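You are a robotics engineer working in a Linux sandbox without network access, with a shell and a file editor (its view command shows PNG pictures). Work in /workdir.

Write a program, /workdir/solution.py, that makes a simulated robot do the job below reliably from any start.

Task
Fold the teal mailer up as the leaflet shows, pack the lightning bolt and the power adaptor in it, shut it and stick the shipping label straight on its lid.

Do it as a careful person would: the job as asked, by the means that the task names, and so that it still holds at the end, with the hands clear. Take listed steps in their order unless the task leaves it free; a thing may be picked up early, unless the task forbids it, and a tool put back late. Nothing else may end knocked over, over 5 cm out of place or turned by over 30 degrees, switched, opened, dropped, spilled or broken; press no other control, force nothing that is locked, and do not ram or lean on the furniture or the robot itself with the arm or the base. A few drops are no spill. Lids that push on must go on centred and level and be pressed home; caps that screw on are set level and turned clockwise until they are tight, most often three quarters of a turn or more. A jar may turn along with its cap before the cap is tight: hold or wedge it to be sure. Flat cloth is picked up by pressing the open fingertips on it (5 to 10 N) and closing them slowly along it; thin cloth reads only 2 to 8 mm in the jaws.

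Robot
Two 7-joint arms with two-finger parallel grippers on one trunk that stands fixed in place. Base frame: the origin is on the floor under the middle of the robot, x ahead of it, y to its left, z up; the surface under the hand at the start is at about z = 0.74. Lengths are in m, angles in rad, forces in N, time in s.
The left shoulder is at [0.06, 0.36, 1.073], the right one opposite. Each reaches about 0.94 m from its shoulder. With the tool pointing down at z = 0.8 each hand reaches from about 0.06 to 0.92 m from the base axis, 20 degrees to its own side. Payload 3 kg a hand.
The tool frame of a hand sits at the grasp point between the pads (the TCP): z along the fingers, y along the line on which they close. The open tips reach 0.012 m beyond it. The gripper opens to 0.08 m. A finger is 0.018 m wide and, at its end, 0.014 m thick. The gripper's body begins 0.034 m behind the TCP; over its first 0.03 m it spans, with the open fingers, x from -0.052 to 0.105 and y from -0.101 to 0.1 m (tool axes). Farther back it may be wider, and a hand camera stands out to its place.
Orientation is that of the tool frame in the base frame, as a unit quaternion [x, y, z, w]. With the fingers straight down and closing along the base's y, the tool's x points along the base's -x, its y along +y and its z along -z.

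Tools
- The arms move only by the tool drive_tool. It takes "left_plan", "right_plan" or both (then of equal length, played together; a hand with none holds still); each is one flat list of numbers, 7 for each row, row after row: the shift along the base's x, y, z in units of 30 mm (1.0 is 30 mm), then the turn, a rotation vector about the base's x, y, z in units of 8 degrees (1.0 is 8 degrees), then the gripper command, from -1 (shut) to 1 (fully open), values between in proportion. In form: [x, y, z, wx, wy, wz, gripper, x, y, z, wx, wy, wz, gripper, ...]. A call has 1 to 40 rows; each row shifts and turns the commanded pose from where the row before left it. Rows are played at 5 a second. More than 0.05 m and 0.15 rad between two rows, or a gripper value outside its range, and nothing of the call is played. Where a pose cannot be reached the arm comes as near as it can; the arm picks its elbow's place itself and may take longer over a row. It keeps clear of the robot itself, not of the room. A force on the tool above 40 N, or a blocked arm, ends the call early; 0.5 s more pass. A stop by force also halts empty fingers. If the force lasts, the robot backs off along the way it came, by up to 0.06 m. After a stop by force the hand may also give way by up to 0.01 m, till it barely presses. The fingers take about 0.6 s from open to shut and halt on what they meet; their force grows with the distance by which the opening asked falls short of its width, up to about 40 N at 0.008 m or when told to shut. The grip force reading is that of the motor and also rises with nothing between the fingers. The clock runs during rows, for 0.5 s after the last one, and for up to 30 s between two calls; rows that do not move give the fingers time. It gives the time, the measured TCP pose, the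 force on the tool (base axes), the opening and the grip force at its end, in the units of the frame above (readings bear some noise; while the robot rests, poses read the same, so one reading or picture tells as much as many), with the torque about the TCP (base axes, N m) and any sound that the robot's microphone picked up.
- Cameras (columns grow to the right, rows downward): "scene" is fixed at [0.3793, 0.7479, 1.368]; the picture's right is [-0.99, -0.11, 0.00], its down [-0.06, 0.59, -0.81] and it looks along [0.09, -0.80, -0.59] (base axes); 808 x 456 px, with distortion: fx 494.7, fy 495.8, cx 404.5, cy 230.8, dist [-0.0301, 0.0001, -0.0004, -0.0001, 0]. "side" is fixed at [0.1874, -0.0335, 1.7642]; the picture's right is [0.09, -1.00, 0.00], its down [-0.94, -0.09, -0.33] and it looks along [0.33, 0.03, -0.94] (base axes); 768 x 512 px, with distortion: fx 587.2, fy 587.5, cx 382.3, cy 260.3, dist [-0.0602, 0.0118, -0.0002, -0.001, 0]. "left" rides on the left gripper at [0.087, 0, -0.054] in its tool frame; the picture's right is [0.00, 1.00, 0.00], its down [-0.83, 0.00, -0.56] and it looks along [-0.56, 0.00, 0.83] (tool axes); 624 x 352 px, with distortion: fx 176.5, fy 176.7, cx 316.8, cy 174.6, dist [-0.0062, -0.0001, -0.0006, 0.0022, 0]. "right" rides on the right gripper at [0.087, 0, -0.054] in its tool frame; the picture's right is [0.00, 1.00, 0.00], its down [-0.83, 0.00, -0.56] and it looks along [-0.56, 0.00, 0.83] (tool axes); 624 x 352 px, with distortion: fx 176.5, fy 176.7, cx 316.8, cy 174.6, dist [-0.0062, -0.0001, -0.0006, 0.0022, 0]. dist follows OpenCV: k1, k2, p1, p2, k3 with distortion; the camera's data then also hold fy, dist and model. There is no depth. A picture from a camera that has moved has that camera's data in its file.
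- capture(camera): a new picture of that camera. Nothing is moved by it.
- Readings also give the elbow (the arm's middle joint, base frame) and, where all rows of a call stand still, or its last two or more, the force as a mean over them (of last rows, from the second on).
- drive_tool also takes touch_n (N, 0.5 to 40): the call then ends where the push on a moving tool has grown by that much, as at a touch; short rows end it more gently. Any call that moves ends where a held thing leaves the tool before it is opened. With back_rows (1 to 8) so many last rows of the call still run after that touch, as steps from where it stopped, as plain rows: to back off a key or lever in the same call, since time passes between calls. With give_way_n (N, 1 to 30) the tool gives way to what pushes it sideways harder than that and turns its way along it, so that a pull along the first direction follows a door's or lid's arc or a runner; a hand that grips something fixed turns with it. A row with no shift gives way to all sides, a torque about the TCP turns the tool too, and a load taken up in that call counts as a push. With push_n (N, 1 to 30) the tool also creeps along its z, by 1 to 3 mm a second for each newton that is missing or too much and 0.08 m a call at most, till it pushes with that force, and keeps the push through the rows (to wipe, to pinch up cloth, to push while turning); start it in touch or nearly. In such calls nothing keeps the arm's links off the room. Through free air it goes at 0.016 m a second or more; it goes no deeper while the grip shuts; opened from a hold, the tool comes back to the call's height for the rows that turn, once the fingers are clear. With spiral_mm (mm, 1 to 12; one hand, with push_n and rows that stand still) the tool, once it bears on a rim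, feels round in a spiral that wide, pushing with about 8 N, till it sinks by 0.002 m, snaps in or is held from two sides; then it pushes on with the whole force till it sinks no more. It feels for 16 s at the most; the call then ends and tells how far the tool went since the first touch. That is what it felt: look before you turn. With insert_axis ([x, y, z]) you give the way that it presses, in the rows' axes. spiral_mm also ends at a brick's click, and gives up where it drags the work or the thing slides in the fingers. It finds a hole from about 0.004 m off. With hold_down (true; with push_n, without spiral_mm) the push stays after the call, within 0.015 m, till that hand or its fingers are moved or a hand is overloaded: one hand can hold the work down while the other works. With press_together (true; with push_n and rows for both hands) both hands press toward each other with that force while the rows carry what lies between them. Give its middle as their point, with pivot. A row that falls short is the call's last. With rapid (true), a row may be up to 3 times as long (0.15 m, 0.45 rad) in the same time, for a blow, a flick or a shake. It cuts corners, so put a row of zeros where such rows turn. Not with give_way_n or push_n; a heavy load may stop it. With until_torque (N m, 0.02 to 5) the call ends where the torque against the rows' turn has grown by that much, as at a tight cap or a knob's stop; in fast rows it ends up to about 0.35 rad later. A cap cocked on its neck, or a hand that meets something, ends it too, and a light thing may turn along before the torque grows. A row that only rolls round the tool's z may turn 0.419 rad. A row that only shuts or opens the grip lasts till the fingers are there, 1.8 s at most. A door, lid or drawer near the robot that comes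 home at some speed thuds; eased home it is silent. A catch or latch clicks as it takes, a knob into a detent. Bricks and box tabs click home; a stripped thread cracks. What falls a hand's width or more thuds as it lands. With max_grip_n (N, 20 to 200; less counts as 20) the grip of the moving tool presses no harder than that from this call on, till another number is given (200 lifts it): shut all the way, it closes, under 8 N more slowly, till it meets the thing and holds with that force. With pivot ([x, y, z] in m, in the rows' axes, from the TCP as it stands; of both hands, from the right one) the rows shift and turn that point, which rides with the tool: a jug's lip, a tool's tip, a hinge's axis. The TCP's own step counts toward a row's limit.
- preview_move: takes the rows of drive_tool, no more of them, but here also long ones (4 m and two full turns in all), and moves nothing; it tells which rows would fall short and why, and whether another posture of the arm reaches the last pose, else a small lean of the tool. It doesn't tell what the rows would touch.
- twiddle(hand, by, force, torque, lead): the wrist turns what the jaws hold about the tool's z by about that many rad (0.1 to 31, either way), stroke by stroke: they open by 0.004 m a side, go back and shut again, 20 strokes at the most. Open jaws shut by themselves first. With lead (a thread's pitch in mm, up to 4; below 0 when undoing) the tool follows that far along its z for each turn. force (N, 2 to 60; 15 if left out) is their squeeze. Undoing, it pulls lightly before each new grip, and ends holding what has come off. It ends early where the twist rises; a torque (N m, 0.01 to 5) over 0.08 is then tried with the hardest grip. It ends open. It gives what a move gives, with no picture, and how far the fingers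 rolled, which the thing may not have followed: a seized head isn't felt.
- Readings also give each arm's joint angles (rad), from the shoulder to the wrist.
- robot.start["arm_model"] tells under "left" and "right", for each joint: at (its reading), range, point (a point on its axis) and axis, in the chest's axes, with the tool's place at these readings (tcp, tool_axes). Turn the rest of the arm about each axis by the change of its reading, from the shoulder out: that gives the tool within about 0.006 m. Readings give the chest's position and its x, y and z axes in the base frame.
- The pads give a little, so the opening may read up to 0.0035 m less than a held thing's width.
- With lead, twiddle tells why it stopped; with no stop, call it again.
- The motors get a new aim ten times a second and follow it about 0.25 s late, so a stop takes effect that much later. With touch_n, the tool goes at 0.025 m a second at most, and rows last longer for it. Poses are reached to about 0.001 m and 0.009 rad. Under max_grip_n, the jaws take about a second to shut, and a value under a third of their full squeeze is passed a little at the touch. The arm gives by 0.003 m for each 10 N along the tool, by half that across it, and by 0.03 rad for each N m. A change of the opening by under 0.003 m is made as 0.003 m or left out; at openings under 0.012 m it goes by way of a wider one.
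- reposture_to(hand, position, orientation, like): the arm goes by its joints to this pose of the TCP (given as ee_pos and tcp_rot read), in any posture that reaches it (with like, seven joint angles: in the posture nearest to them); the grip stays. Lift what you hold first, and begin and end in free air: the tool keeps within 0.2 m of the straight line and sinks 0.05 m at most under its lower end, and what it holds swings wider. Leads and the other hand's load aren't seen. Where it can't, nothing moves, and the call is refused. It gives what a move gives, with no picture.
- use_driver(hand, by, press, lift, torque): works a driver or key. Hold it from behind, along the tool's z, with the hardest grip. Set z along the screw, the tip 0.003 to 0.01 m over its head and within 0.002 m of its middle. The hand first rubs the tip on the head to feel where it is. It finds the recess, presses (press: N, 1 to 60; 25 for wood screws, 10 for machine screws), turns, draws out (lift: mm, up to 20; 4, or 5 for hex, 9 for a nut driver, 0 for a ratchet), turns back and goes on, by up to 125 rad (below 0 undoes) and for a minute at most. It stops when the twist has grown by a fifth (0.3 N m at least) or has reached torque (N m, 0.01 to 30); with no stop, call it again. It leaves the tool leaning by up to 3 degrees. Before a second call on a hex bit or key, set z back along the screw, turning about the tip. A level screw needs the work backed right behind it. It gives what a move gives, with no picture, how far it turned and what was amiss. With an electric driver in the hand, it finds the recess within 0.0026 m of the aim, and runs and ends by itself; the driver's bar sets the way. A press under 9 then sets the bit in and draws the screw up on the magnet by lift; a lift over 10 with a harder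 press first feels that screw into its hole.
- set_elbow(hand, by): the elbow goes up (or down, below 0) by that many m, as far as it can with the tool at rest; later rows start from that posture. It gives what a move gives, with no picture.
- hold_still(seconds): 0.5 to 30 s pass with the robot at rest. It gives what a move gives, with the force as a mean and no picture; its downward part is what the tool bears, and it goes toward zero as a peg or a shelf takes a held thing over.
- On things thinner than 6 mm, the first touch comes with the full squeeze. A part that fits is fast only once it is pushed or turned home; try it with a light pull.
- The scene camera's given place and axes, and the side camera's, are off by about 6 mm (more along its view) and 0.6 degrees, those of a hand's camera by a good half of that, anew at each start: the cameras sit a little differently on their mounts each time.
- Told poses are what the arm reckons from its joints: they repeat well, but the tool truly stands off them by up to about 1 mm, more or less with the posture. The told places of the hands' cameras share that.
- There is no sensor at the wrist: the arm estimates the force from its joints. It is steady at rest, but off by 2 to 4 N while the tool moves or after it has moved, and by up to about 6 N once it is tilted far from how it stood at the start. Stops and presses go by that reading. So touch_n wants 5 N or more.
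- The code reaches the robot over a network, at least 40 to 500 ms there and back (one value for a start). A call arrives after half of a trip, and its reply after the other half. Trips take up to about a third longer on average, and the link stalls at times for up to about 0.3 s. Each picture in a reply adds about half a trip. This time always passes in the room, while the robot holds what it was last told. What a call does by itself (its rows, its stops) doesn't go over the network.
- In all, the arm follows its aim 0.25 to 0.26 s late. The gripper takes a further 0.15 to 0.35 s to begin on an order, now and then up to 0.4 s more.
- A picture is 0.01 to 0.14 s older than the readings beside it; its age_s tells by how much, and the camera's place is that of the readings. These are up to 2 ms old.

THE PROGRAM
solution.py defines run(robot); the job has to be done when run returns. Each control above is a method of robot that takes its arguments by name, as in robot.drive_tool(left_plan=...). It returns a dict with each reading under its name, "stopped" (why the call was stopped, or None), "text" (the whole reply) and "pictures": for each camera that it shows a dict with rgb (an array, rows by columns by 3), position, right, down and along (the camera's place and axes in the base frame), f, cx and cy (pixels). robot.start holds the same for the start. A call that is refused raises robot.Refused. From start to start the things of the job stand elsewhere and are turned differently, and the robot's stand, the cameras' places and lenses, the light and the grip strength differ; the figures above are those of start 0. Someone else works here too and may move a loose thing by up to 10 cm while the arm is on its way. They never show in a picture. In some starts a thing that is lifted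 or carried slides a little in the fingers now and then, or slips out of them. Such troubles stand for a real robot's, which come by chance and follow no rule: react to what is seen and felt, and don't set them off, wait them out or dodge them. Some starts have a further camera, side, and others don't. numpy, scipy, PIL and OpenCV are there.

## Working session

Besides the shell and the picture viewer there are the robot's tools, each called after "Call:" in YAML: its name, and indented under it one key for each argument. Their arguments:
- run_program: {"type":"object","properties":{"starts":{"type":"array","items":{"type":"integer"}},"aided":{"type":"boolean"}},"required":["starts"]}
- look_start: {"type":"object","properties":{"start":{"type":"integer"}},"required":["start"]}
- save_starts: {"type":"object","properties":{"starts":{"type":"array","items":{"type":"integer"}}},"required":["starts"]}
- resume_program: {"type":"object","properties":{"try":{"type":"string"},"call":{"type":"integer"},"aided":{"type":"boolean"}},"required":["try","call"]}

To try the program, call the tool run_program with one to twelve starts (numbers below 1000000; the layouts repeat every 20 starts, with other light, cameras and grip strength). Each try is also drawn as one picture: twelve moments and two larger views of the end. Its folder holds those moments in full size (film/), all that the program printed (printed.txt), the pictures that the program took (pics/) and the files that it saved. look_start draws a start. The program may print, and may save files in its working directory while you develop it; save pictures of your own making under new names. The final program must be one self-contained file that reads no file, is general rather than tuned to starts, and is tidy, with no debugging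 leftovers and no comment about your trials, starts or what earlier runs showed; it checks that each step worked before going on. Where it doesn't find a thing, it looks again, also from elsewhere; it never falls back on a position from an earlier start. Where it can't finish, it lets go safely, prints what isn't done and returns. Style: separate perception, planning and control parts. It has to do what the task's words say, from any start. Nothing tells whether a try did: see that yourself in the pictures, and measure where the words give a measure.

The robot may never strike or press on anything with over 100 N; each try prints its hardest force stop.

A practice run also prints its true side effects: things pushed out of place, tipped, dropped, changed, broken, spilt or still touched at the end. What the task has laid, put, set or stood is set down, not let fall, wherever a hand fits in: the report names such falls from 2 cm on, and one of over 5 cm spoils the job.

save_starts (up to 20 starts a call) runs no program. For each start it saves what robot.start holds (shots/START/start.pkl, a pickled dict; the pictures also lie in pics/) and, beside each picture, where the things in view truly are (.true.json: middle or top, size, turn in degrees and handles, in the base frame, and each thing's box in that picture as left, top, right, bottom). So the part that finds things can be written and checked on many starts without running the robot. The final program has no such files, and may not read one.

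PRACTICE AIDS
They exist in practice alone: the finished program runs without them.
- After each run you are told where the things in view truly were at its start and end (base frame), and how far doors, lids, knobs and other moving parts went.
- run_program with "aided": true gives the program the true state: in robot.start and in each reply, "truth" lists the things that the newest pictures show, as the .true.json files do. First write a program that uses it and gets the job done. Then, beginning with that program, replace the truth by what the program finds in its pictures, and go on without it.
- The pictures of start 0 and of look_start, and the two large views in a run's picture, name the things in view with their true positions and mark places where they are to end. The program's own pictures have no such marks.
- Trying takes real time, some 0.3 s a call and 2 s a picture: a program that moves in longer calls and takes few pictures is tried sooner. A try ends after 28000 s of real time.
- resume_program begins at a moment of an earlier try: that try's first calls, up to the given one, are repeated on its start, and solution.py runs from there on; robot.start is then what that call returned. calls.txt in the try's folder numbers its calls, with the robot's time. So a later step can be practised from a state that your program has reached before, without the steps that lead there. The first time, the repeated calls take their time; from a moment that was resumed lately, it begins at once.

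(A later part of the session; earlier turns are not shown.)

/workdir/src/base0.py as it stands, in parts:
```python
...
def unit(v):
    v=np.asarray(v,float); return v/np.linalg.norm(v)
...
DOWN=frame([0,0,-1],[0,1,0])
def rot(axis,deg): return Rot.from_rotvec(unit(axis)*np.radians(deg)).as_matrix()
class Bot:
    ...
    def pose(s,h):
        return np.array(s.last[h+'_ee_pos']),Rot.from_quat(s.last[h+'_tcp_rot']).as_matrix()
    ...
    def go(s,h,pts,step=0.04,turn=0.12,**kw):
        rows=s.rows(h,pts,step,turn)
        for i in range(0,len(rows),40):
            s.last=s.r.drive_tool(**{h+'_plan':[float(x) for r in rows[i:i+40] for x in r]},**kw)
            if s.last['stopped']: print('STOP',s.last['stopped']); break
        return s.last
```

View /workdir/view/m.png

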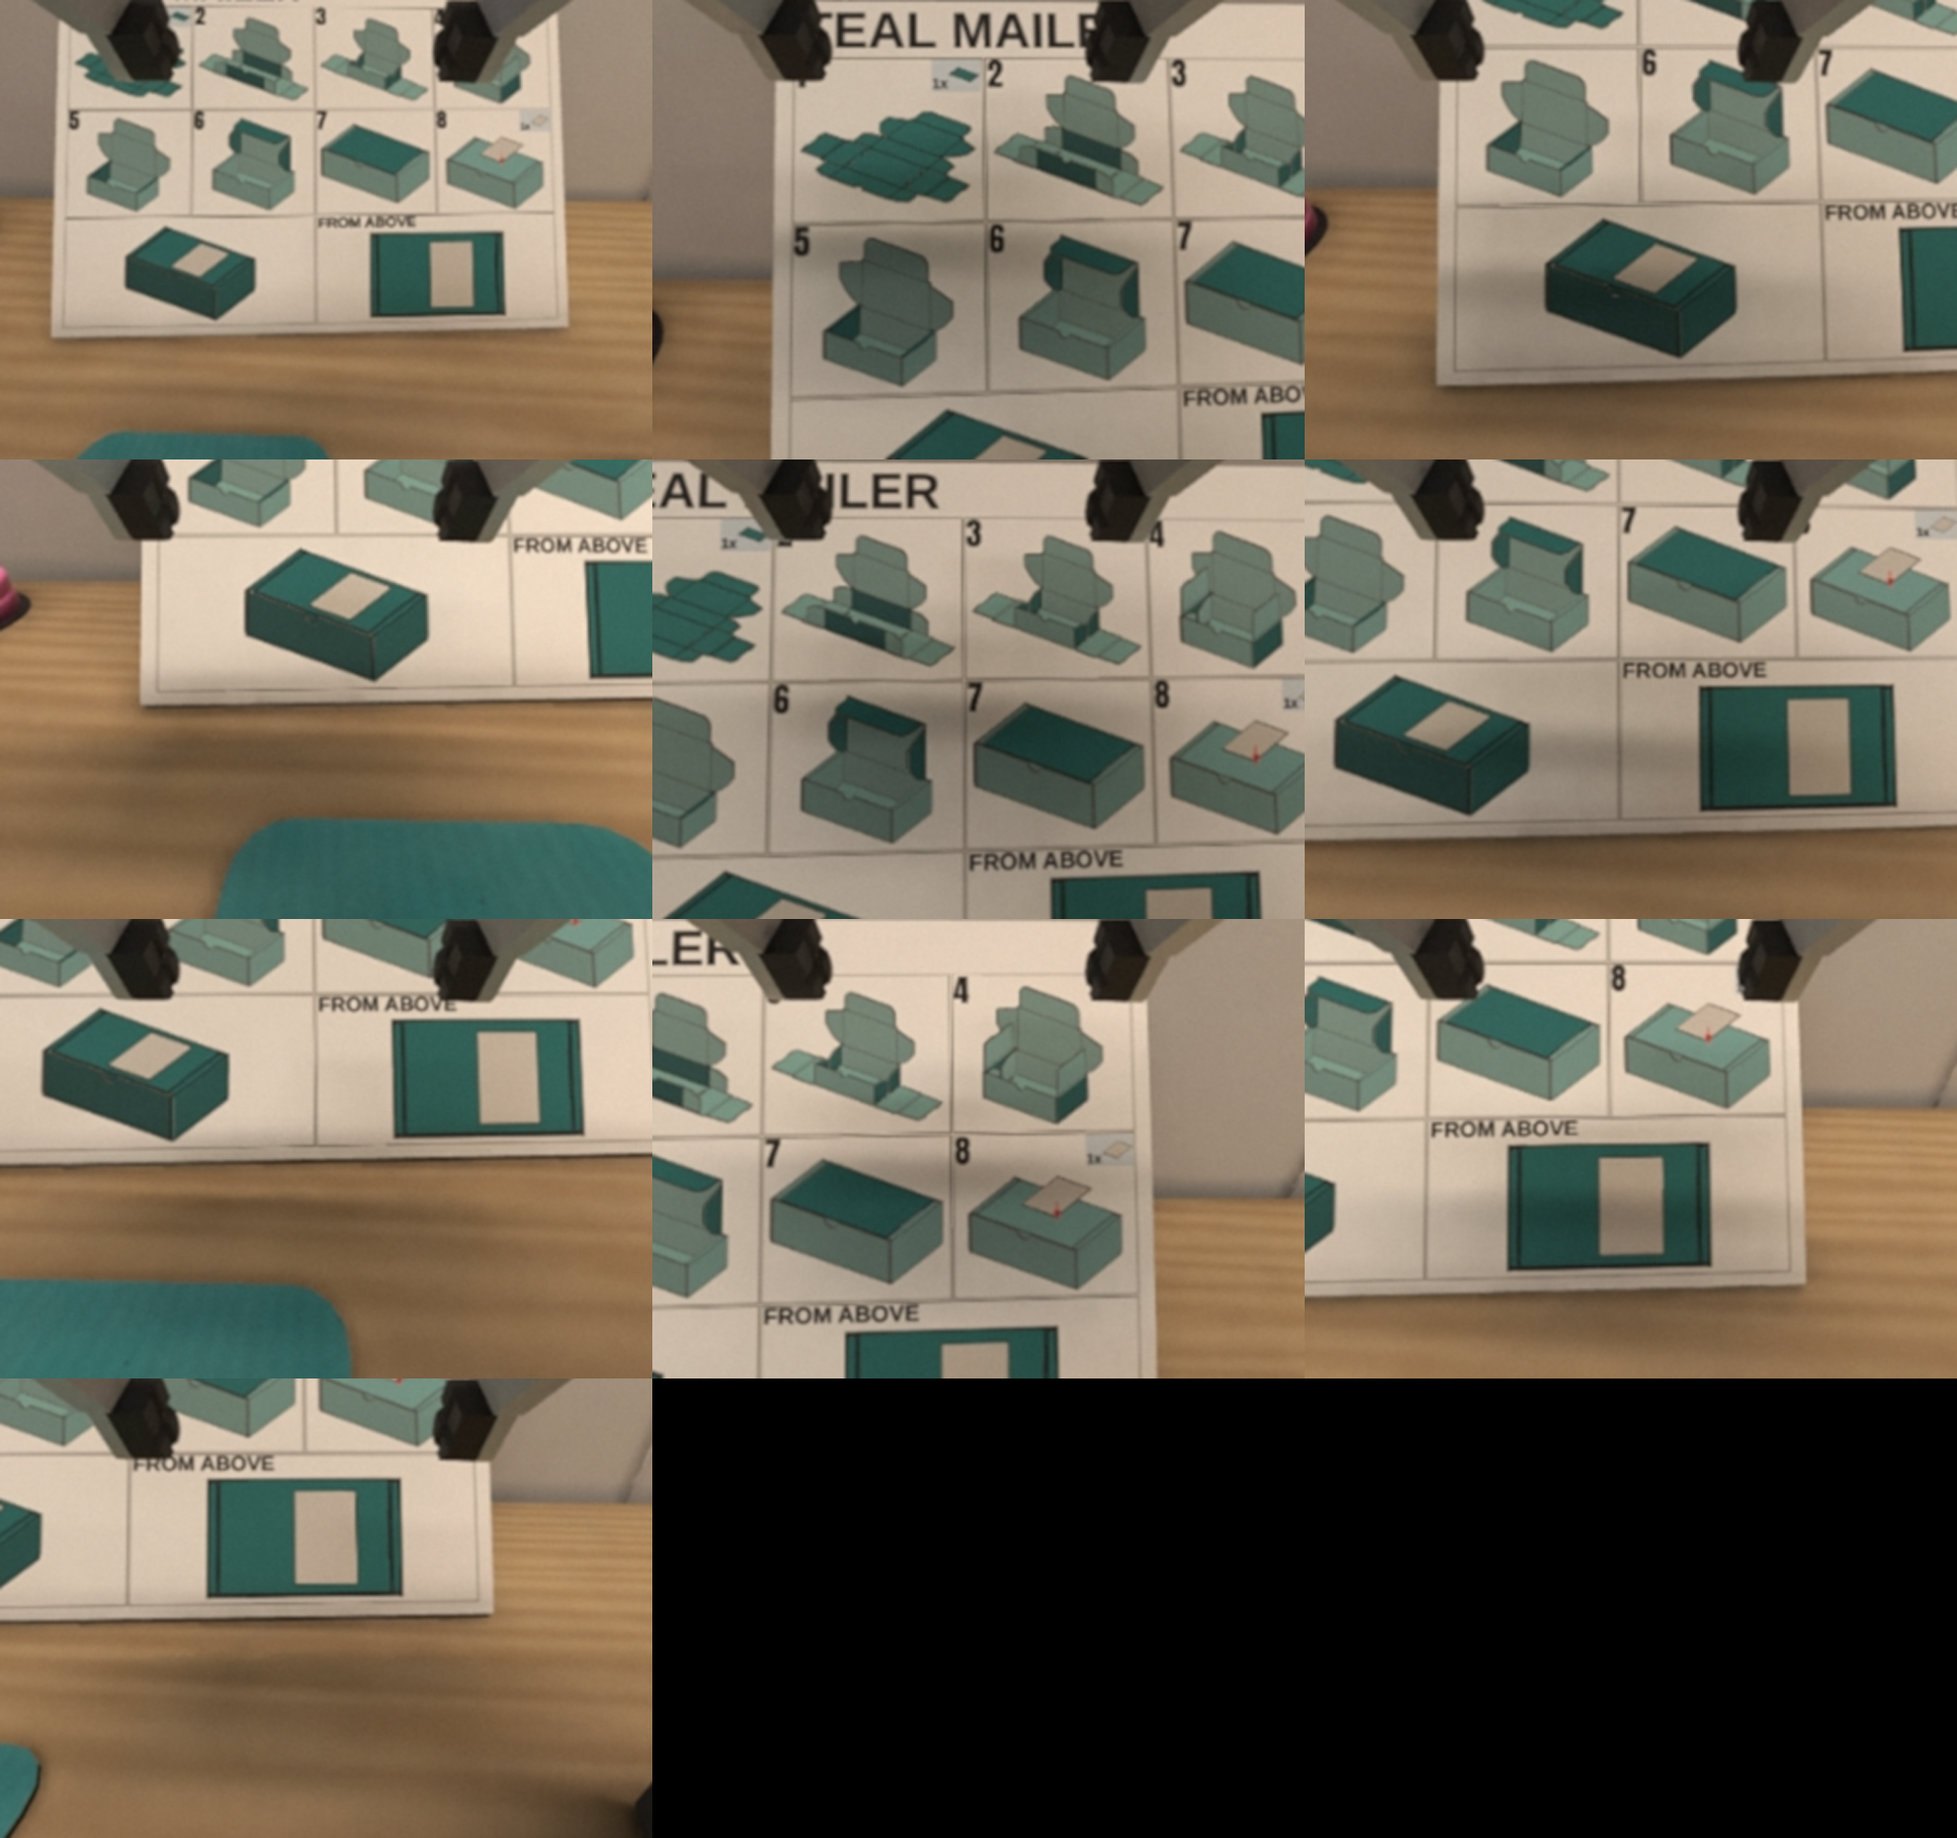

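View /workdir/view/a.png

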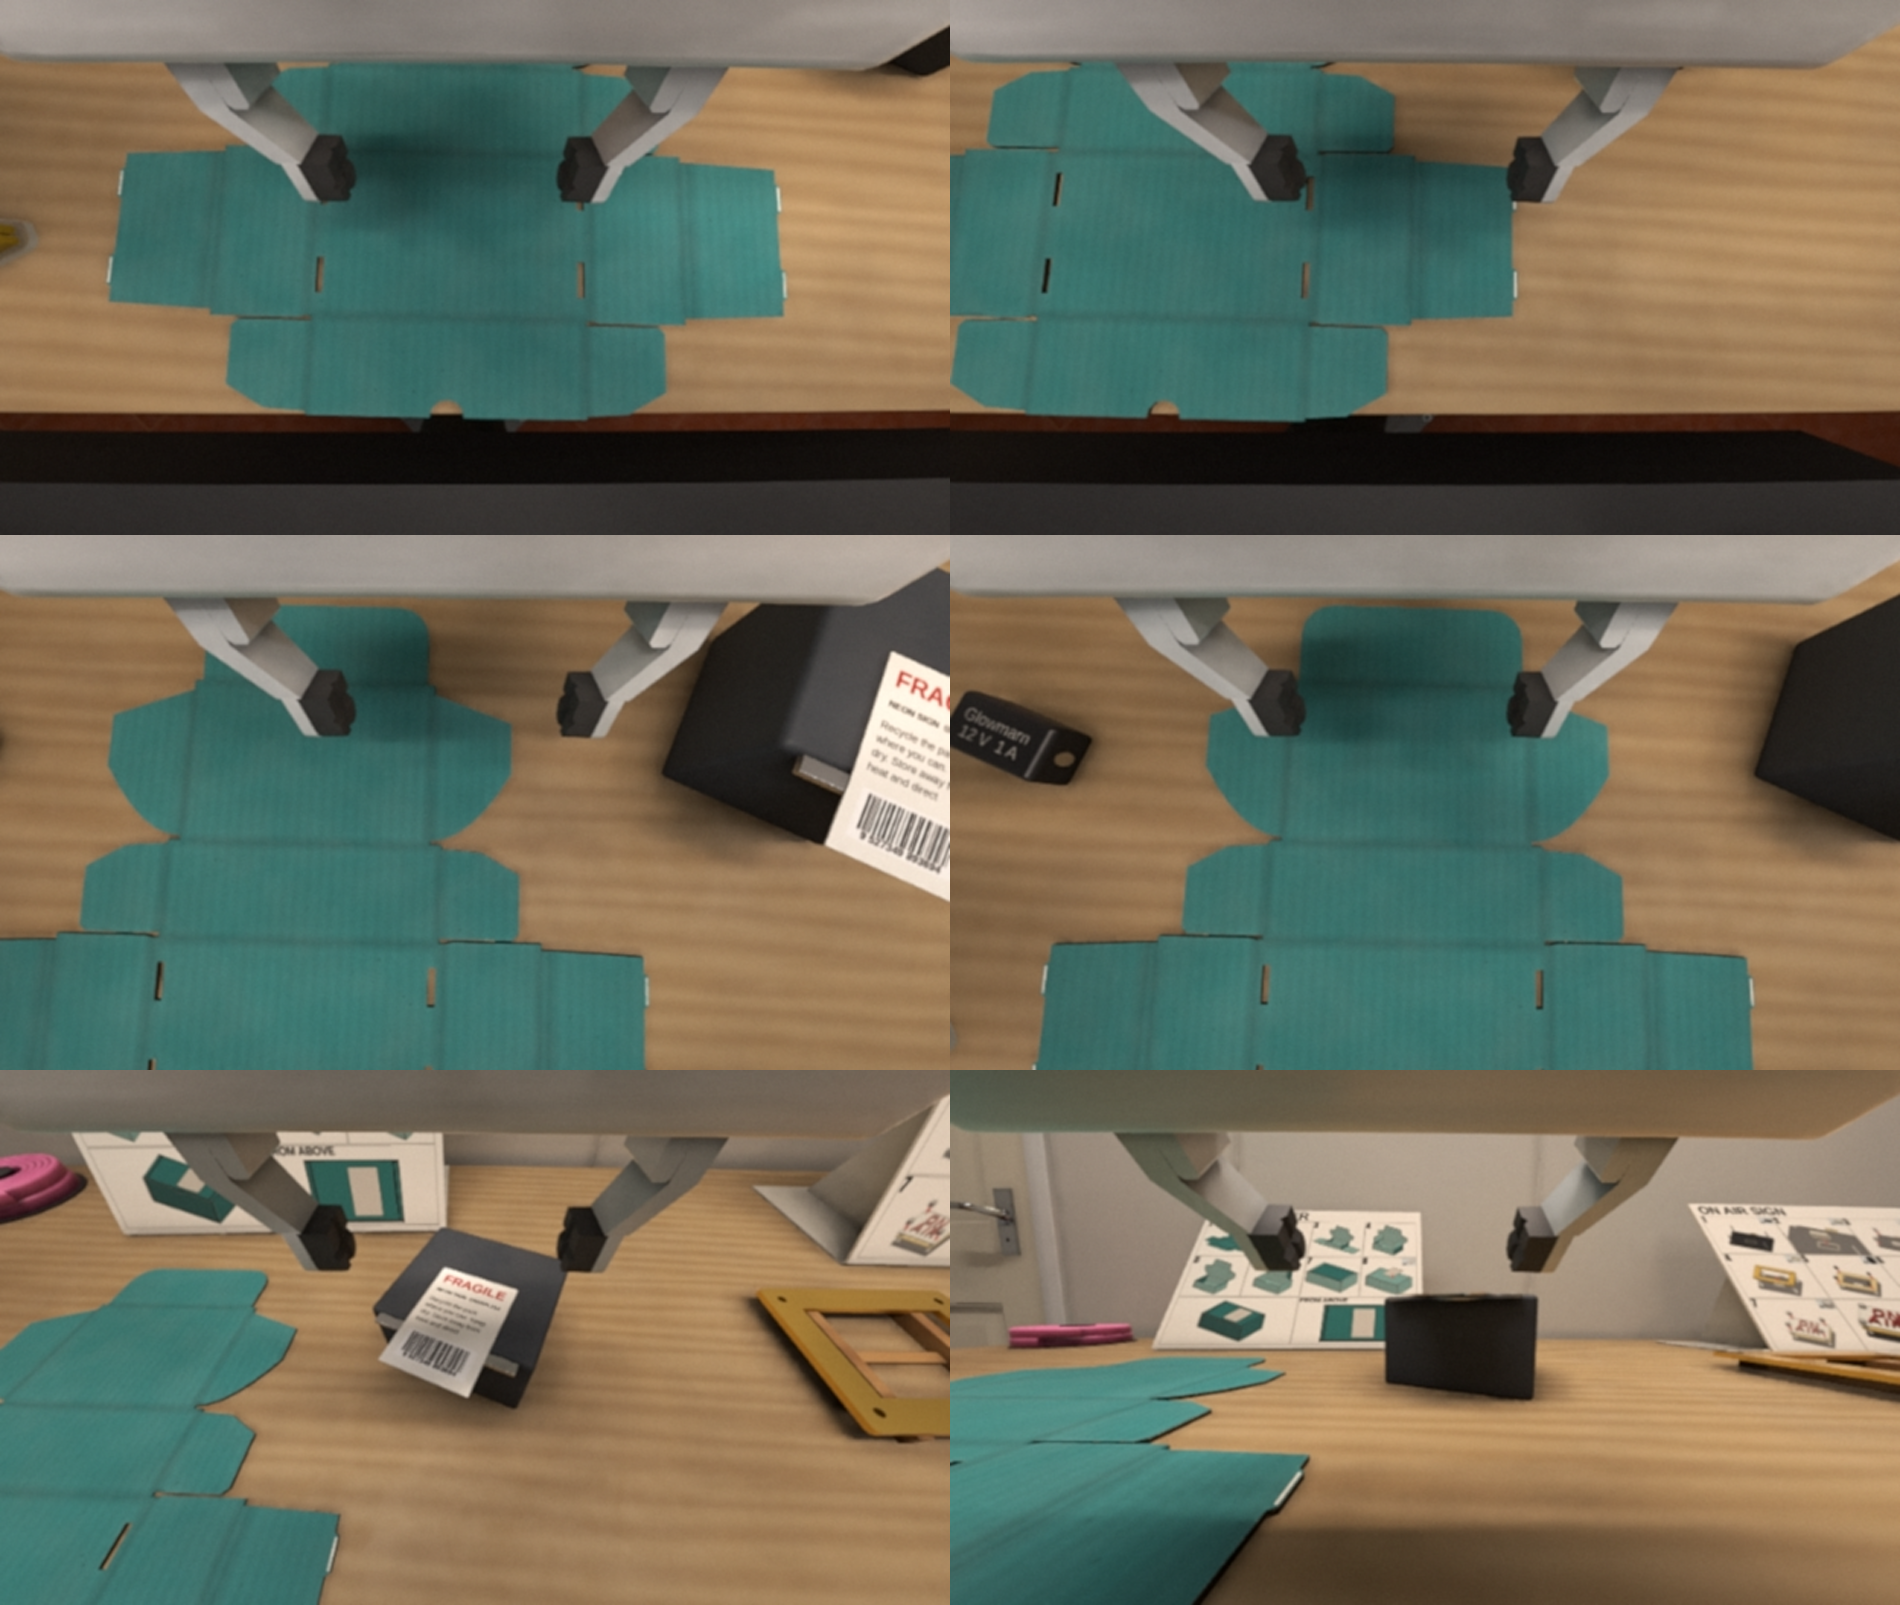

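```bash
cd /workdir; cat > tools/cam.py <<'E'
import json,cv2,numpy as np
def load(path):
    d=json.load(open(path[:-4]+'.json')); d['rgb']=cv2.imread(path)[:,:,::-1].copy()
    for k in('position','right','down','along','dist'):
        if k in d: d[k]=np.array(d[k],float)
    return d
def project(c,P):
    d=np.asarray(P,float)-c['position']; z=d@c['along']; x=d@c['right']/z; y=d@c['down']/z
    k1,k2,p1,p2,k3=c.get('dist',np.zeros(5)); r=x*x+y*y; g=1+k1*r+k2*r*r+k3*r**3
    u=x*g+2*p1*x*y+p2*(r+2*x*x); v=y*g+p1*(r+2*y*y)+2*p2*x*y
    return np.stack([c['f']*u+c['cx'],c.get('fy',c['f'])*v+c['cy']],-1),z
def ortho(c,origin,ex,ey,xr,yr,res):
    xs=np.arange(xr[0],xr[1],res); ys=np.arange(yr[1],yr[0],-res)
    X,Y=np.meshgrid(xs,ys); P=np.array(origin)+X[...,None]*np.array(ex)+Y[...,None]*np.array(ey)
    uv,z=project(c,P); uv[z<=0]=-1e4
    return cv2.remap(c['rgb'],uv[...,0].astype(np.float32),uv[...,1].astype(np.float32),cv2.INTER_CUBIC)
E
python3 -c "
import sys; sys.path.insert(0,'tools')
from cam import *
a=np.radians(-91.3); ex=[np.cos(a),np.sin(a),0]; ey=[-np.sin(a),np.cos(a),0]
res=0.0004
def o(i): return ortho(load(f'runs/002_start10/pics/{i:03d}_right.png'),[0.324,0.005,0.743],ex,ey,(-0.24,0.24),(-0.13,0.30),res)
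A=o(26);B=o(33)
im=A.copy(); k=int((0.30-0.01)/res); im[:k]=B[:k]
for x in range(-240,241,20):
    u=int((x/1000+0.24)/res); cv2.line(im,(u,0),(u,8),(255,255,255),1); cv2.putText(im,str(x),(u-12,20),0,0.35,(255,255,255),1)
    for y in range(-120,300,20): cv2.circle(im,(u,int((0.30-y/1000)/res)),1,(255,255,0),-1)
for y in range(-120,300,20): cv2.putText(im,str(y),(2,int((0.30-y/1000)/res)+3),0,0.35,(255,255,255),1)
cv2.imwrite('view/a.png',im[:,:,::-1])
"
```

```text
(no output)
```

View /workdir/view/a.png

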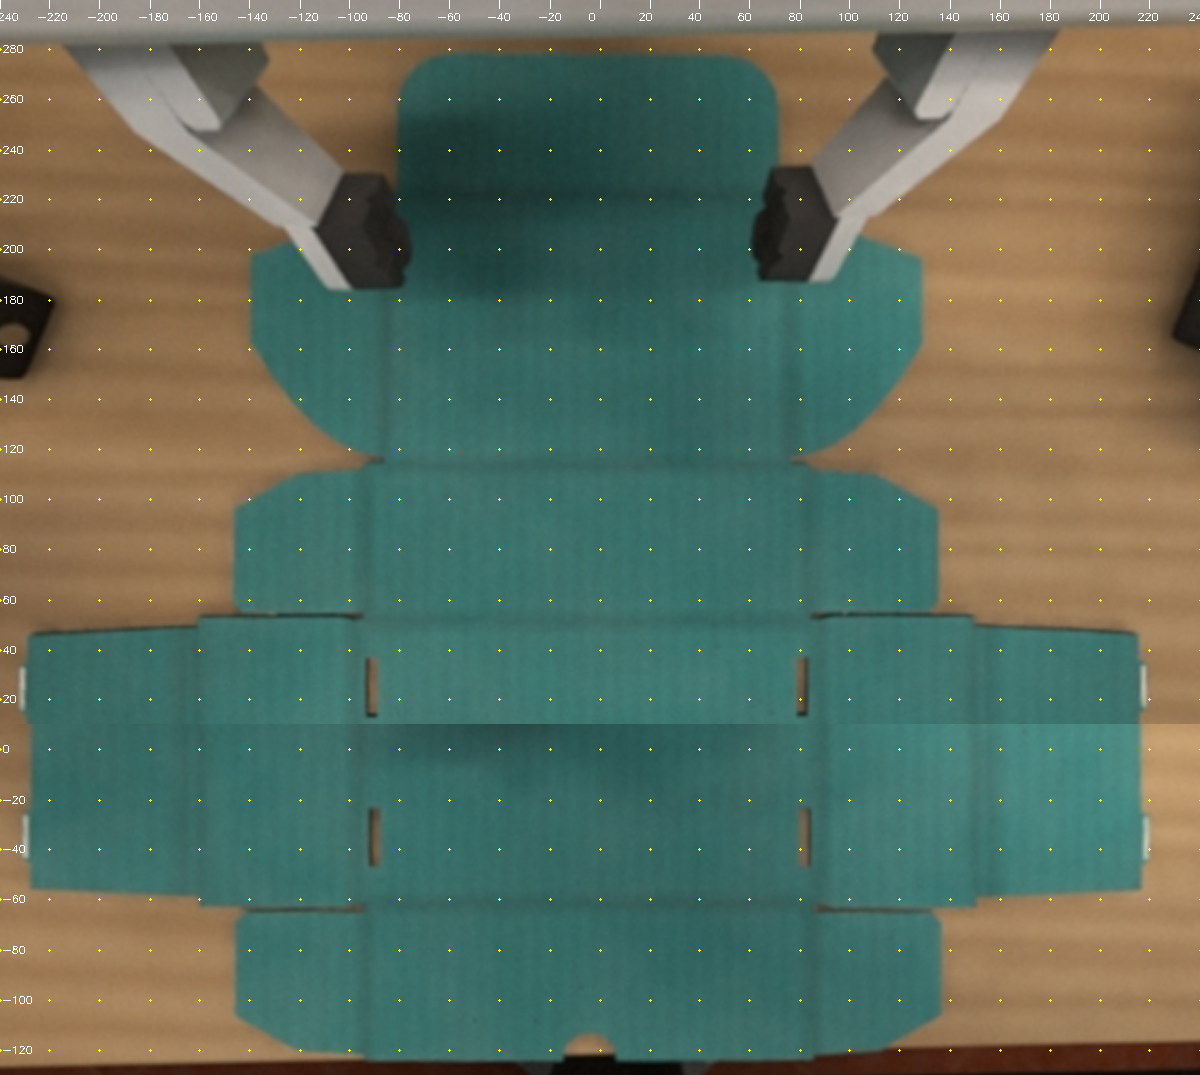

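```bash
cd /workdir; cat >> src/base0.py <<'E'
    def F(s,h): return np.array(s.last[h+'_contact_force'])
    def truth(s): return {t['name'].replace('teal mailer ',''):t for t in s.last.get('truth',[])}
    def angles(s): 
        T=s.truth(); m=T.get('teal mailer')
        return (str((m['centre'],m['yaw'],m['tilt'])) if m else '')+' '+' '.join(f"{''.join(w[0] for w in n.split())}={t['now']:.0f}" for n,t in sorted(T.items()) if 'now' in t and abs(t['now'])>0.5)
    def cap(s,c):
        r=s.r.capture(camera=c)
        if 'truth' in r: s.last=dict(s.last,truth=r['truth'])
        return r['pictures'][c]
    def wait(s,t): s.last=s.r.hold_still(seconds=t); return s.last
REF={'back wall':(0,88),'front wall':(0,-87.8),'lid':(0,174.5),'tuck flap':(0,257.3),'left back ear':(-115,86.8),'right back ear':(115,86.8),'left front ear':(-115,-86.8),'right front ear':(115,-86.8),'left inner wall':(-194,0),'right inner wall':(194,0),'left outer wall':(-125,0),'right outer wall':(125,0),'left wall top':(-159.8,0),'right wall top':(159.8,0),'left lid wing':(-105.2,174.8),'right lid wing':(105.2,174.8),'teal mailer':(0,0)}
class Blank:
    def __init__(s,T):
        A=[];Bp=[]
        for n,t in T.items():
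            if n in REF and abs(t.get('now',0))<0.5 and t['centre'][2]<0.7425: A.append(np.array(REF[n])/1000); Bp.append(t['centre'][:2])
        A=np.array(A);Bp=np.array(Bp); a=A-A.mean(0); b=Bp-Bp.mean(0)
        s.yaw=np.arctan2((a[:,0]*b[:,1]-a[:,1]*b[:,0]).sum(),(a*b).sum()) if len(A)>2 else np.radians(T['teal mailer']['yaw'])
        s.R=rot([0,0,1],np.degrees(s.yaw)); s.o=np.r_[Bp.mean(0)-s.R[:2,:2]@A.mean(0),0.74]
    def p(s,x,y,z): return s.o+s.R@np.array([x,y,z])/1000
    def d(s,*v): return s.R@np.array(v,float)
    def loc(s,p): return s.R.T@(np.array(p)-s.o)*1000
E
cat > src/e2.py <<'E'
def run(robot):
    b=Bot(robot)
    h='right'
    P=np.array([0.42,-0.36,0.80])
    def touch(R,w,name,z0=0.765):
        b.go(h,[(P+[0,0,0.03],R,w)])
        b.go(h,[([P[0],P[1],z0],R,w)])
        f0=b.F(h)
        r=b.go(h,[([P[0],P[1],0.73],R,w)],step=0.003,touch_n=6)
        p,Q=b.pose(h); f=b.F(h)
        b.wait(0.5); p2,_=b.pose(h); f2=b.F(h)
        print(name,'z',p[2],'f0',f0,'f',f,'| z',p2[2],f2,'axis',Q[:,2],'w',r[h+'_grip_width'])
        b.go(h,[(p2-[0,0,0.003],R,w)]); b.wait(0.5); p3,_=b.pose(h); print('    deeper',p3[2],b.F(h))
        b.go(h,[(P+[0,0,0.02],R,w)])
    touch(DOWN,0,'vert')
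    for a in (10,20,35,50,-20): touch(rot([0,1,0],a)@DOWN,0,f'ty{a}')
    for a in (10,20,): touch(rot([1,0,0],a)@DOWN,0,f'tx{a}')
    touch(DOWN,0.08,'open')
    for a in (5,10,20,30): touch(rot([1,0,0],a)@DOWN,0.08,f'open tx{a}',0.79)
    print(b.last['text'])
E
cat src/base0.py src/e2.py > solution.py
```

```text
(no output)
```

Call:
run_program:
  starts: [3]
  aided: true

```text
start 3: the program ran to its end; ended at 109 s after 91 calls; force stops 3, the hardest at 40 N; side effects: none; picture: runs/003_start3/film.png
truly, at the start (base frame, m): teal mailer middle [0.5, -0.037, 0.741], turned -86.0 degrees; lightning bolt middle [0.563, 0.415, 0.748], turned -150.0 degrees; teal mailer inside top [0.504, -0.036, 0.743], turned -86.0 degrees; power adaptor middle [0.621, 0.285, 0.751], turned -62.0 degrees; shipping label middle [0.695, -0.324, 0.815], turned -112.0 degrees; teal mailer right wall top middle [0.511, -0.196, 0.741], turned to 0.0 degrees (shut 90.0, open 0.0); teal mailer right outer wall middle [0.509, -0.161, 0.741], turned to -0.0 degrees (shut 90.0, open 0.0); teal mailer right inner wall middle [0.514, -0.23, 0.741], turned to 0.0 degrees (shut 90.0, open 0.0); teal mailer right back ear middle [0.595, -0.145, 0.741], turned to 0.0 degrees (shut 90.0, open 0.0); teal mailer left inner wall middle [0.486, 0.157, 0.741], turned to 0.0 degrees (shut 90.0, open 0.0); teal mailer right front ear middle [0.422, -0.157, 0.741], turned to -0.0 degrees (shut 90.0, open 0.0); teal mailer left wall top middle [0.489, 0.123, 0.741], turned to 0.0 degrees (shut 90.0, open 0.0); teal mailer right lid wing middle [0.682, -0.129, 0.741], turned to 0.0 degrees (shut 90.0, open 0.0); teal mailer back wall middle [0.588, -0.03, 0.741],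 turned to -0.0 degrees (shut 90.0, open 0.0); teal mailer left outer wall middle [0.491, 0.088, 0.741], turned to -0.0 degrees (shut 90.0, open 0.0); teal mailer front wall middle [0.413, -0.043, 0.741], turned to 0.0 degrees (shut 90.0, open 0.0)
truly, at the end (base frame, m): teal mailer middle [0.5, -0.037, 0.741], turned -86.0 degrees; lightning bolt middle [0.563, 0.415, 0.748], turned -150.0 degrees; teal mailer inside top [0.504, -0.036, 0.743], turned -86.0 degrees; power adaptor middle [0.621, 0.285, 0.751], turned -62.0 degrees; shipping label middle [0.695, -0.324, 0.815], turned -112.0 degrees; teal mailer right inner wall middle [0.514, -0.23, 0.741], turned to 0.0 degrees (shut 90.0, open 0.0); teal mailer right wall top middle [0.511, -0.196, 0.741], turned to 0.0 degrees (shut 90.0, open 0.0); teal mailer right front ear middle [0.422, -0.157, 0.741], turned to -0.0 degrees (shut 90.0, open 0.0); teal mailer right outer wall middle [0.509, -0.161, 0.741], turned to -0.0 degrees (shut 90.0, open 0.0); teal mailer left inner wall middle [0.486, 0.157, 0.741], turned to 0.0 degrees (shut 90.0, open 0.0); teal mailer right back ear middle [0.595, -0.145, 0.741], turned to 0.0 degrees (shut 90.0, open 0.0); teal mailer left wall top middle [0.489, 0.123, 0.741], turned to 0.0 degrees (shut 90.0, open 0.0); teal mailer left outer wall middle [0.491, 0.088, 0.741], turned to -0.0 degrees (shut 90.0, open 0.0); label feeder middle [0.73, -0.338, 0.777], turned -112.0 degrees; teal mailer left front ear middle [0.405, 0.072, 0.741], turned to -0.0 degrees (shut 90.0, open 0.0); teal mailer front wall middle [0.413, -0.043, 0.741], turned to 0.0 degrees (shut 90.0, open 0.0)
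truly, parts that move: teal mailer right wall top turns from 90 (shut) to 0 (open) degrees: 0 at the start, 0 to 0 on the way, 0 at the end; teal mailer right outer wall turns from 90 (shut) to 0 (open) degrees: -0 at the start, -0 to -0 on the way, -0 at the end; teal mailer right inner wall turns from 90 (shut) to 0 (open) degrees: 0 at the start, 0 to 0 on the way, 0 at the end; teal mailer right back ear turns from 90 (shut) to 0 (open) degrees: 0 at the start, 0 to 0 on the way, 0 at the end; teal mailer left inner wall turns from 90 (shut) to 0 (open) degrees: 0 at the start, 0 to 0 on the way, 0 at the end; teal mailer right front ear turns from 90 (shut) to 0 (open) degrees: -0 at the start, -0 to -0 on the way, -0 at the end; teal mailer left wall top turns from 90 (shut) to 0 (open) degrees: 0 at the start, 0 to 0 on the way, 0 at the end; teal mailer right lid wing turns from 90 (shut) to 0 (open) degrees: 0 at the start, 0 to 0 on the way, 0 at the end
 after the stop); the commanded pose is now the measured one
open z 0.7522 f0 [0.8 0.8 1.2] f [-0.5  0.6 -0.1] | z 0.7525 [-0.6  0.7 -0.2] axis [-0.002  0.002 -1.   ] w 0.08
STOP stopped in row 1 (right hand): the force on the tool passed its limit at 40 N (the readings are from after the stop); the commanded pose is now the measured one
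    deeper 0.7523 [-0.4  1.6  0.5]
STOP stopped in row 13 (right hand): the force on the tool changed by as much as was asked; the commanded pose now lies on the row's line, as far along as the tool got
open tx5 z 0.7568 f0 [0.4 1.8 0.1] f [-0.6  0.6  2.7] | z 0.7569 [-0.1  0.3  1.3] axis [-0.0022  0.0879 -0.9961] w 0.08
    deeper 0.7559 [-0.5 -1.3  7.4]
STOP stopped in row 11 (right hand): the force on the tool changed by as much as was asked; the commanded pose now lies on the row's line, as far along as the tool got
open tx10 z 0.7613 f0 [0.7 0.7 0.4] f [-0.7 -0.7  0.2] | z 0.7614 [-1.1 -0.7  0.8] axis [ 0.002   0.1734 -0.9849] w 0.08
    deeper 0.7608 [-1.9 -0.1  7.8]
STOP stopped in row 9 (right hand): the force on the tool changed by as much as was asked; the commanded pose now lies on the row's line, as far along as the tool got
open tx20 z 0.7697 f0 [0.4 0.7 0.1] f [ 0.7 -0.7 -0.1] | z 0.7697 [ 0.4 -0.8  0.2] axis [-0.0023  0.3389 -0.9408] w 0.08
    deeper 0.7693 [-0.3 -0.6  9.2]
STOP stopped in row 6 (right hand): the force on the tool changed by as much as was asked; the commanded pose now lies on the row's line, as far along as the tool got
open tx30 z 0.7778 f0 [-0.5 -0.7  0.2] f [1.  0.9 0.2] | z 0.7779 [0.7 0.3 0.1] axis [-0.0019  0.5019 -0.8649] w 0.0798
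    deeper 0.7769 [0.3 1.3 7.1]
clock: 109.2
left_ee_pos: [0.4651, 0.2582, 1.0019]
left_tcp_rot: [0.0, 1.0, 0.0, -0.001]
left_contact_force: [0.0, -0.5, 0.1]
left_moment: [-0.02, 0.07, -0.01]
left_grip_width: 0.08
left_grip_force: 0.0
left_joint angles: [0.105, -0.3, 0.141, 2.585, 0.056, 0.855, 0.202]
left_elbow: [0.0429, 0.3501, 1.399]
right_ee_pos: [0.4193, -0.3603, 0.8178]
right_tcp_rot: [0.0, 0.966, 0.26, -0.001]
right_contact_force: [-0.3, 0.2, 0.1]
right_moment: [-0.06, 0.07, -0.13]
right_grip_width: 0.08
right_grip_force: 0.0
right_joint angles: [-1.637, 0.613, 1.227, 2.78, -0.26, 0.375, -0.157]
right_elbow: [0.1242, -0.569, 1.316]
right joints allow a turn about the tool's z of: [2.967, -4.189]
chest position: [0.0001, -0.0002, 1.073]
chest axes: [[1.0, 0.0, -0.0001], [0.0, 1.0, 0.0002], [0.0001, -0.0002, 1.0]]
stops so far: 3, the hardest at 40 N
```

```bash
cd /workdir; cat $(ls -d runs/* | tail -1)/printed.txt | cut -c1-250
```

```text
STOP stopped in row 6 (right hand): the force on the tool changed by as much as was asked; the commanded pose now lies on the row's line, as far along as the tool got
vert z 0.7522 f0 [-0.6  0.   1. ] f [ 0.3 -0.1  1. ] | z 0.7522 [ 0.2 -0.1  1.2] axis [ 0.    -0.006 -1.   ] w 0.0
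    deeper 0.7521 [-2.  -1.1  9.8]
STOP stopped in row 6 (right hand): the force on the tool passed its limit at 40 N (the readings are from after the stop); the commanded pose is now the measured one
ty10 z 0.7537 f0 [-0.8  0.6  1.6] f [-0.2  0.1  0.4] | z 0.7533 [-0.8  0.   0.8] axis [-0.1773 -0.002  -0.9842] w 0.006
    deeper 0.7533 [-3.  -0.3  9.3]
STOP stopped in row 5 (right hand): the force on the tool changed by as much as was asked; the commanded pose now lies on the row's line, as far along as the tool got
ty20 z 0.7545 f0 [-0.8  1.   0.7] f [-0.9 -0.4  1.4] | z 0.7545 [-0.9 -0.4  1.4] axis [-0.3408 -0.0039 -0.9401] w 0.0
    deeper 0.7545 [-3.3 -0.6 11.1]
STOP stopped in row 6 (right hand): the force on the tool changed by as much as was asked; the commanded pose now lies on the row's line, as far along as the tool got
ty35 z 0.755 f0 [ 0.1 -0.4  1.1] f [ 0.1 -0.6  1.2] | z 0.7549 [ 0.1 -0.6  0.5] axis [-0.5775 -0.0006 -0.8164] w 0.0
    deeper 0.7549 [-3.2 -0.3 10.4]
STOP stopped in row 6 (right hand): the force on the tool changed by as much as was asked; the commanded pose now lies on the row's line, as far along as the tool got
ty50 z 0.7545 f0 [-0.5 -0.1  1.3] f [-0.5 -0.3  1.8] | z 0.7545 [-0.6 -0.1  1.6] axis [-0.7667 -0.0027 -0.6421] w 0.0
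    deeper 0.7545 [-3.4  0.3 12.4]
STOP stopped in row 7 (right hand): the force on the tool changed by as much as was asked; the commanded pose now lies on the row's line, as far along as the tool got
ty-20 z 0.7543 f0 [-0.7  0.4  1.5] f [0.  2.5 2.6] | z 0.7543 [-0.2  2.3  2.4] axis [ 0.3274 -0.001  -0.9449] w 0.0
    deeper 0.7543 [-1.6  3.6  4.7]
STOP stopped in row 6 (right hand): the force on the tool changed by as much as was asked; the commanded pose now lies on the row's line, as far along as the tool got
tx10 z 0.7541 f0 [0.2 0.3 1.1] f [-0.3  0.   1.8] | z 0.7542 [-0.6  0.1  1.4] axis [ 0.0042  0.1694 -0.9855] w 0.0
    deeper 0.754 [-2.4  0.6 11.3]
STOP stopped in row 5 (right hand): the force on the tool changed by as much as was asked; the commanded pose now lies on the row's line, as far along as the tool got
tx20 z 0.7564 f0 [0.7 0.5 0.4] f [ 0.1 -0.5  1.9] | z 0.7564 [ 0.6 -0.3  1.4] axis [ 0.0046  0.3407 -0.9401] w 0.0
    deeper 0.7562 [ 0.  -1.7 11.1]
STOP stopped in row 6 (right hand): the force on the tool passed its limit at 40 N (the readings are from after the stop); the commanded pose is now the measured one
open z 0.7522 f0 [0.8 0.8 1.2] f [-0.5  0.6 -0.1] | z 0.7525 [-0.6  0.7 -0.2] axis [-0.002  0.002 -1.   ] w 0.08
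STOP stopped in row 1 (right hand): the force on the tool passed its limit at 40 N (the readings are from after the stop); the commanded pose is now the measured one
    deeper 0.7523 [-0.4  1.6  0.5]
STOP stopped in row 13 (right hand): the force on the tool changed by as much as was asked; the commanded pose now lies on the row's line, as far along as the tool got
open tx5 z 0.7568 f0 [0.4 1.8 0.1] f [-0.6  0.6  2.7] | z 0.7569 [-0.1  0.3  1.3] axis [-0.0022  0.0879 -0.9961] w 0.08
    deeper 0.7559 [-0.5 -1.3  7.4]
STOP stopped in row 11 (right hand): the force on the tool changed by as much as was asked; the commanded pose now lies on the row's line, as far along as the tool got
open tx10 z 0.7613 f0 [0.7 0.7 0.4] f [-0.7 -0.7  0.2] | z 0.7614 [-1.1 -0.7  0.8] axis [ 0.002   0.1734 -0.9849] w 0.08
    deeper 0.7608 [-1.9 -0.1  7.8]
STOP stopped in row 9 (right hand): the force on the tool changed by as much as was asked; the commanded pose now lies on the row's line, as far along as the tool got
open tx20 z 0.7697 f0 [0.4 0.7 0.1] f [ 0.7 -0.7 -0.1] | z 0.7697 [ 0.4 -0.8  0.2] axis [-0.0023  0.3389 -0.9408] w 0.08
    deeper 0.7693 [-0.3 -0.6  9.2]
STOP stopped in row 6 (right hand): the force on the tool changed by as much as was asked; the commanded pose now lies on the row's line, as far along as the tool got
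open tx30 z 0.7778 f0 [-0.5 -0.7  0.2] f [1.  0.9 0.2] | z 0.7779 [0.7 0.3 0.1] axis [-0.0019  0.5019 -0.8649] w 0.0798
    deeper 0.7769 [0.3 1.3 7.1]
clock: 109.2
left_ee_pos: [0.4651, 0.2582, 1.0019]
left_tcp_rot: [0.0, 1.0, 0.0, -0.001]
left_contact_force: [0.0, -0.5, 0.1]
left_moment: [-0.02, 0.07, -0.01]
left_grip_width: 0.08
left_grip_force: 0.0
left_joint angles: [0.105, -0.3, 0.141, 2.585, 0.056, 0.855, 0.202]
left_elbow: [0.0429, 0.3501, 1.399]
right_ee_pos: [0.4193, -0.3603, 0.8178]
right_tcp_rot: [0.0, 0.966, 0.26, -0.001]
right_contact_force: [-0.3, 0.2, 0.1]
right_moment: [-0.06, 0.07, -0.13]
right_grip_width: 0.08
right_grip_force: 0.0
right_joint angles: [-1.637, 0.613, 1.227, 2.78, -0.26, 0.375, -0.157]
right_elbow: [0.1242, -0.569, 1.316]
right joints allow a turn about the tool's z of: [2.967, -4.189]
chest position: [0.0001, -0.0002, 1.073]
chest axes: [[1.0, 0.0, -0.0001], [0.0, 1.0, 0.0002], [0.0001, -0.0002, 1.0]]
stops so far: 3, the hardest at 40 N
```

```bash
cd /workdir; cat >> src/base0.py <<'E'
def tool(z,x):
    z=unit(z); x=np.asarray(x,float); x=unit(x-z*(x@z)); return np.column_stack([x,np.cross(z,x),z])
def at(P,R,off):
    return np.asarray(P)-R@(np.array(off,float)/1000)
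E
cat > src/e3.py <<'E'
def run(robot):
    b=Bot(robot); B=Blank(b.truth()); print(B.o,np.degrees(B.yaw))
    RL=tool([0,0,-1],B.d(-1,0,0))
    b.go('left',[(B.p(-40,0,150),RL,0),(B.p(-40,0,18),RL,0)])
    b.go('left',[(B.p(-40,0,18),RL,0)]*3,push_n=10,hold_down=True); print(b.pose('left')[0],b.F('left'))
    h='right'
    R=tool([0,0,-1],B.d(-1,0,0))
    c=(8.7,0,12.2)
    def pt(x,z,tilt=0):
        Q=rot(B.d(0,1,0),tilt)@R
        return (at(B.p(x,0,z),Q,c),Q,0)
    b.go(h,[pt(228,150),pt(228,4)])
    b.go(h,[pt(228,-2)],step=0.001,touch_n=5)
    z0=B.loc(b.pose(h)[0])[2]-12.2; print('z0',z0)
    b.cap('right')
    def rep(n): 
        p,Q=b.pose(h); print(n,B.loc(p+Q@np.array(c)/1000).round(1),b.F(h),b.F('left'),b.angles())
    b.go(h,[pt(228,z0+0.3)])
    for x in (224,223,222,221.5,221):
        b.go(h,[pt(x,z0+0.3)],step=0.002); rep(x)
    for z in (3,6,10,15,20,30,40):
        x=221-(60-np.sqrt(60**2-z*z))
        b.go(h,[pt(x,z0+0.3+z)],step=0.002); 
        if z in (6,20,40): b.cap('right')
        rep(z)
    b.cap('scene'); rep('end')
E
cat src/base0.py src/e3.py > solution.py
```

```text
(no output)
```

Call:
run_program:
  starts: [16]
  aided: true

```text
start 16: the program ran to its end; ended at 36 s after 22 calls; force stops 0; side effects: order box is still touched; picture: runs/004_start16/film.png
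truly, at the start (base frame, m): teal mailer middle [0.423, 0.002, 0.741], turned -82.0 degrees; lightning bolt middle [0.537, 0.267, 0.748], turned -145.0 degrees; teal mailer inside top [0.427, 0.002, 0.743], turned -82.0 degrees; power adaptor middle [0.549, 0.404, 0.751], turned 160.0 degrees; shipping label middle [0.602, -0.355, 0.815], turned -65.0 degrees; label feeder middle [0.637, -0.339, 0.777], turned -65.0 degrees; teal mailer left lid wing middle [0.582, 0.13, 0.741], turned to 0.0 degrees (shut 90.0, open 0.0); teal mailer right back ear middle [0.525, -0.1, 0.741], turned to 0.0 degrees (shut 90.0, open 0.0); teal mailer right inner wall middle [0.45, -0.191, 0.741], turned to 0.0 degrees (shut 90.0, open 0.0); teal mailer right wall top middle [0.445, -0.157, 0.741], turned to 0.0 degrees (shut 90.0, open 0.0); teal mailer left back ear middle [0.493, 0.127, 0.741], turned to 0.0 degrees (shut 90.0, open 0.0); teal mailer right lid wing middle [0.611, -0.079, 0.741], turned to 0.0 degrees (shut 90.0, open 0.0); teal mailer right outer wall middle [0.44, -0.122, 0.741], turned to -0.0 degrees (shut 90.0, open 0.0); teal mailer left inner wall middle [0.397, 0.194, 0.741], turned to 0.0 degrees (shut 90.0, open 0.0); pink neon reel middle [0.875, 0.38, 0.758], turned 12.0 degrees; teal mailer left wall top middle [0.401, 0.16, 0.741], turned to 0.0 degrees (shut 90.0, open 0.0)
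truly, at the end (base frame, m): teal mailer middle [0.423, 0.007, 0.741], turned -82.0 degrees; lightning bolt middle [0.537, 0.267, 0.748], turned -145.0 degrees; teal mailer inside top [0.427, 0.008, 0.743], turned -82.0 degrees; power adaptor middle [0.549, 0.404, 0.751], turned 160.0 degrees; shipping label middle [0.602, -0.355, 0.815], turned -65.0 degrees; teal mailer right inner wall middle [0.449, -0.185, 0.742], turned to 0.5 degrees (shut 90.0, open 0.0); teal mailer right wall top middle [0.445, -0.151, 0.742], turned to 0.3 degrees (shut 90.0, open 0.0); teal mailer left outer wall middle [0.406, 0.131, 0.742], turned to 0.1 degrees (shut 90.0, open 0.0); teal mailer front wall middle [0.336, -0.005, 0.742], turned to 0.1 degrees (shut 90.0, open 0.0); teal mailer back wall middle [0.511, 0.019, 0.741], turned to 0.0 degrees (shut 90.0, open 0.0); teal mailer right outer wall middle [0.44, -0.117, 0.741], turned to 0.0 degrees (shut 90.0, open 0.0); teal mailer left back ear middle [0.494, 0.133, 0.742], turned to 0.1 degrees (shut 90.0, open 0.0); teal mailer left front ear middle [0.322, 0.109, 0.742], turned to 0.2 degrees (shut 90.0, open 0.0); teal mailer left wall top middle [0.402, 0.165, 0.742], turned to 0.0 degrees (shut 90.0, open 0.0); teal mailer right front ear middle [0.353, -0.119, 0.742], turned to 0.0 degrees (shut 90.0, open 0.0); teal mailer right back ear middle [0.525, -0.095, 0.742], turned to 0.0 degrees (shut 90.0, open 0.0)
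truly, parts that move: teal mailer left lid wing turns from 90 (shut) to 0 (open) degrees: 0 at the start, 0 to 0 on the way, 0 at the end; teal mailer right back ear turns from 90 (shut) to 0 (open) degrees: 0 at the start, 0 to 0 on the way, 0 at the end; teal mailer right inner wall turns from 90 (shut) to 0 (open) degrees: 0 at the start, 0 to 4.6 on the way, 0.5 at the end; teal mailer right wall top turns from 90 (shut) to 0 (open) degrees: 0 at the start, 0 to 4.8 on the way, 0.3 at the end; teal mailer left back ear turns from 90 (shut) to 0 (open) degrees: 0 at the start, 0 to 0.1 on the way, 0.1 at the end; teal mailer right lid wing turns from 90 (shut) to 0 (open) degrees: 0 at the start, 0 to 0 on the way, 0 at the end; teal mailer right outer wall turns from 90 (shut) to 0 (open) degrees: -0 at the start, -0 to 2.7 on the way, 0 at the end; teal mailer left inner wall turns from 90 (shut) to 0 (open) degrees: 0 at the start, 0 to 0 on the way, -0 at the end
[0.4232 0.0016 0.74  ] -82.12659316027103
[0.4182 0.042  0.7554] [-1.8  1.9 12. ]
STOP stopped in row 7 (right hand): the force on the tool changed by as much as was asked; the commanded pose now lies on the row's line, as far along as the tool got
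z0 0.29999999999995985
224 [224.9   0.5   0.4] [-2.  -0.2  0.9] [-1.   0.7  9.2] ([0.423, 0.001, 0.741], -82.0, 0) 
223 [224.1  -0.4   0.3] [-0.6 -5.5  2.4] [-1.2  1.5  9.8] ([0.423, 0.002, 0.741], -82.0, 0) 
222 [222.3   0.1   0.3] [ 1.3 -7.5 -0.4] [-0.7  3.3  9.2] ([0.423, 0.004, 0.741], -82.0, 0) 
221.5 [222.    0.2   1. ] [ 0.8 -6.6  0.3] [0.2 3.6 7.4] ([0.423, 0.004, 0.741], -82.0, 0) 
221 [221.4   0.1   0.2] [-0.4 -6.3  0.5] [-1.1  4.   9.7] ([0.423, 0.004, 0.741], -82.0, 0) 
3 [220.7  -0.1   4.2] [-0.8 -5.2  0.4] [-0.8  4.8  9.5] ([0.423, 0.005, 0.741], -82.0, 0) row=2
6 [220.5  -0.3   5.9] [ 0.5 -6.7 -1.3] [-1.2  4.3  9.5] ([0.423, 0.005, 0.741], -82.0, 0) row=2
10 [220.1   0.   10.8] [ 0.7 -6.5  0.7] [-1.3  4.5 10. ] ([0.423, 0.005, 0.741], -82.0, 0) riw=2 row=3 rwt=2
15 [219.2  -0.1  15.6] [ 0.7 -6.6 -1.1] [-1.5  5.  10.4] ([0.423, 0.005, 0.741], -82.0, 0) riw=5 row=2 rwt=5
20 [215.4   0.8  21. ] [-1.5 -1.6  0.3] [-0.9  1.   8.1] ([0.423, 0.007, 0.741], -82.0, 0) 
30 [212.8   0.5  31. ] [-1.  -1.   0.2] [-1.6  1.4  8.7] ([0.423, 0.007, 0.741], -82.0, 0) 
40 [205.8   0.3  40.4] [ 0.  -1.2  0. ] [-1.6  1.7  9.3] ([0.423, 0.007, 0.741], -82.0, 0) 
end [205.8   0.3  40.4] [ 0.  -1.2  0. ] [-1.6  1.7  9.3] ([0.423, 0.007, 0.741], -82.0, 0)
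```

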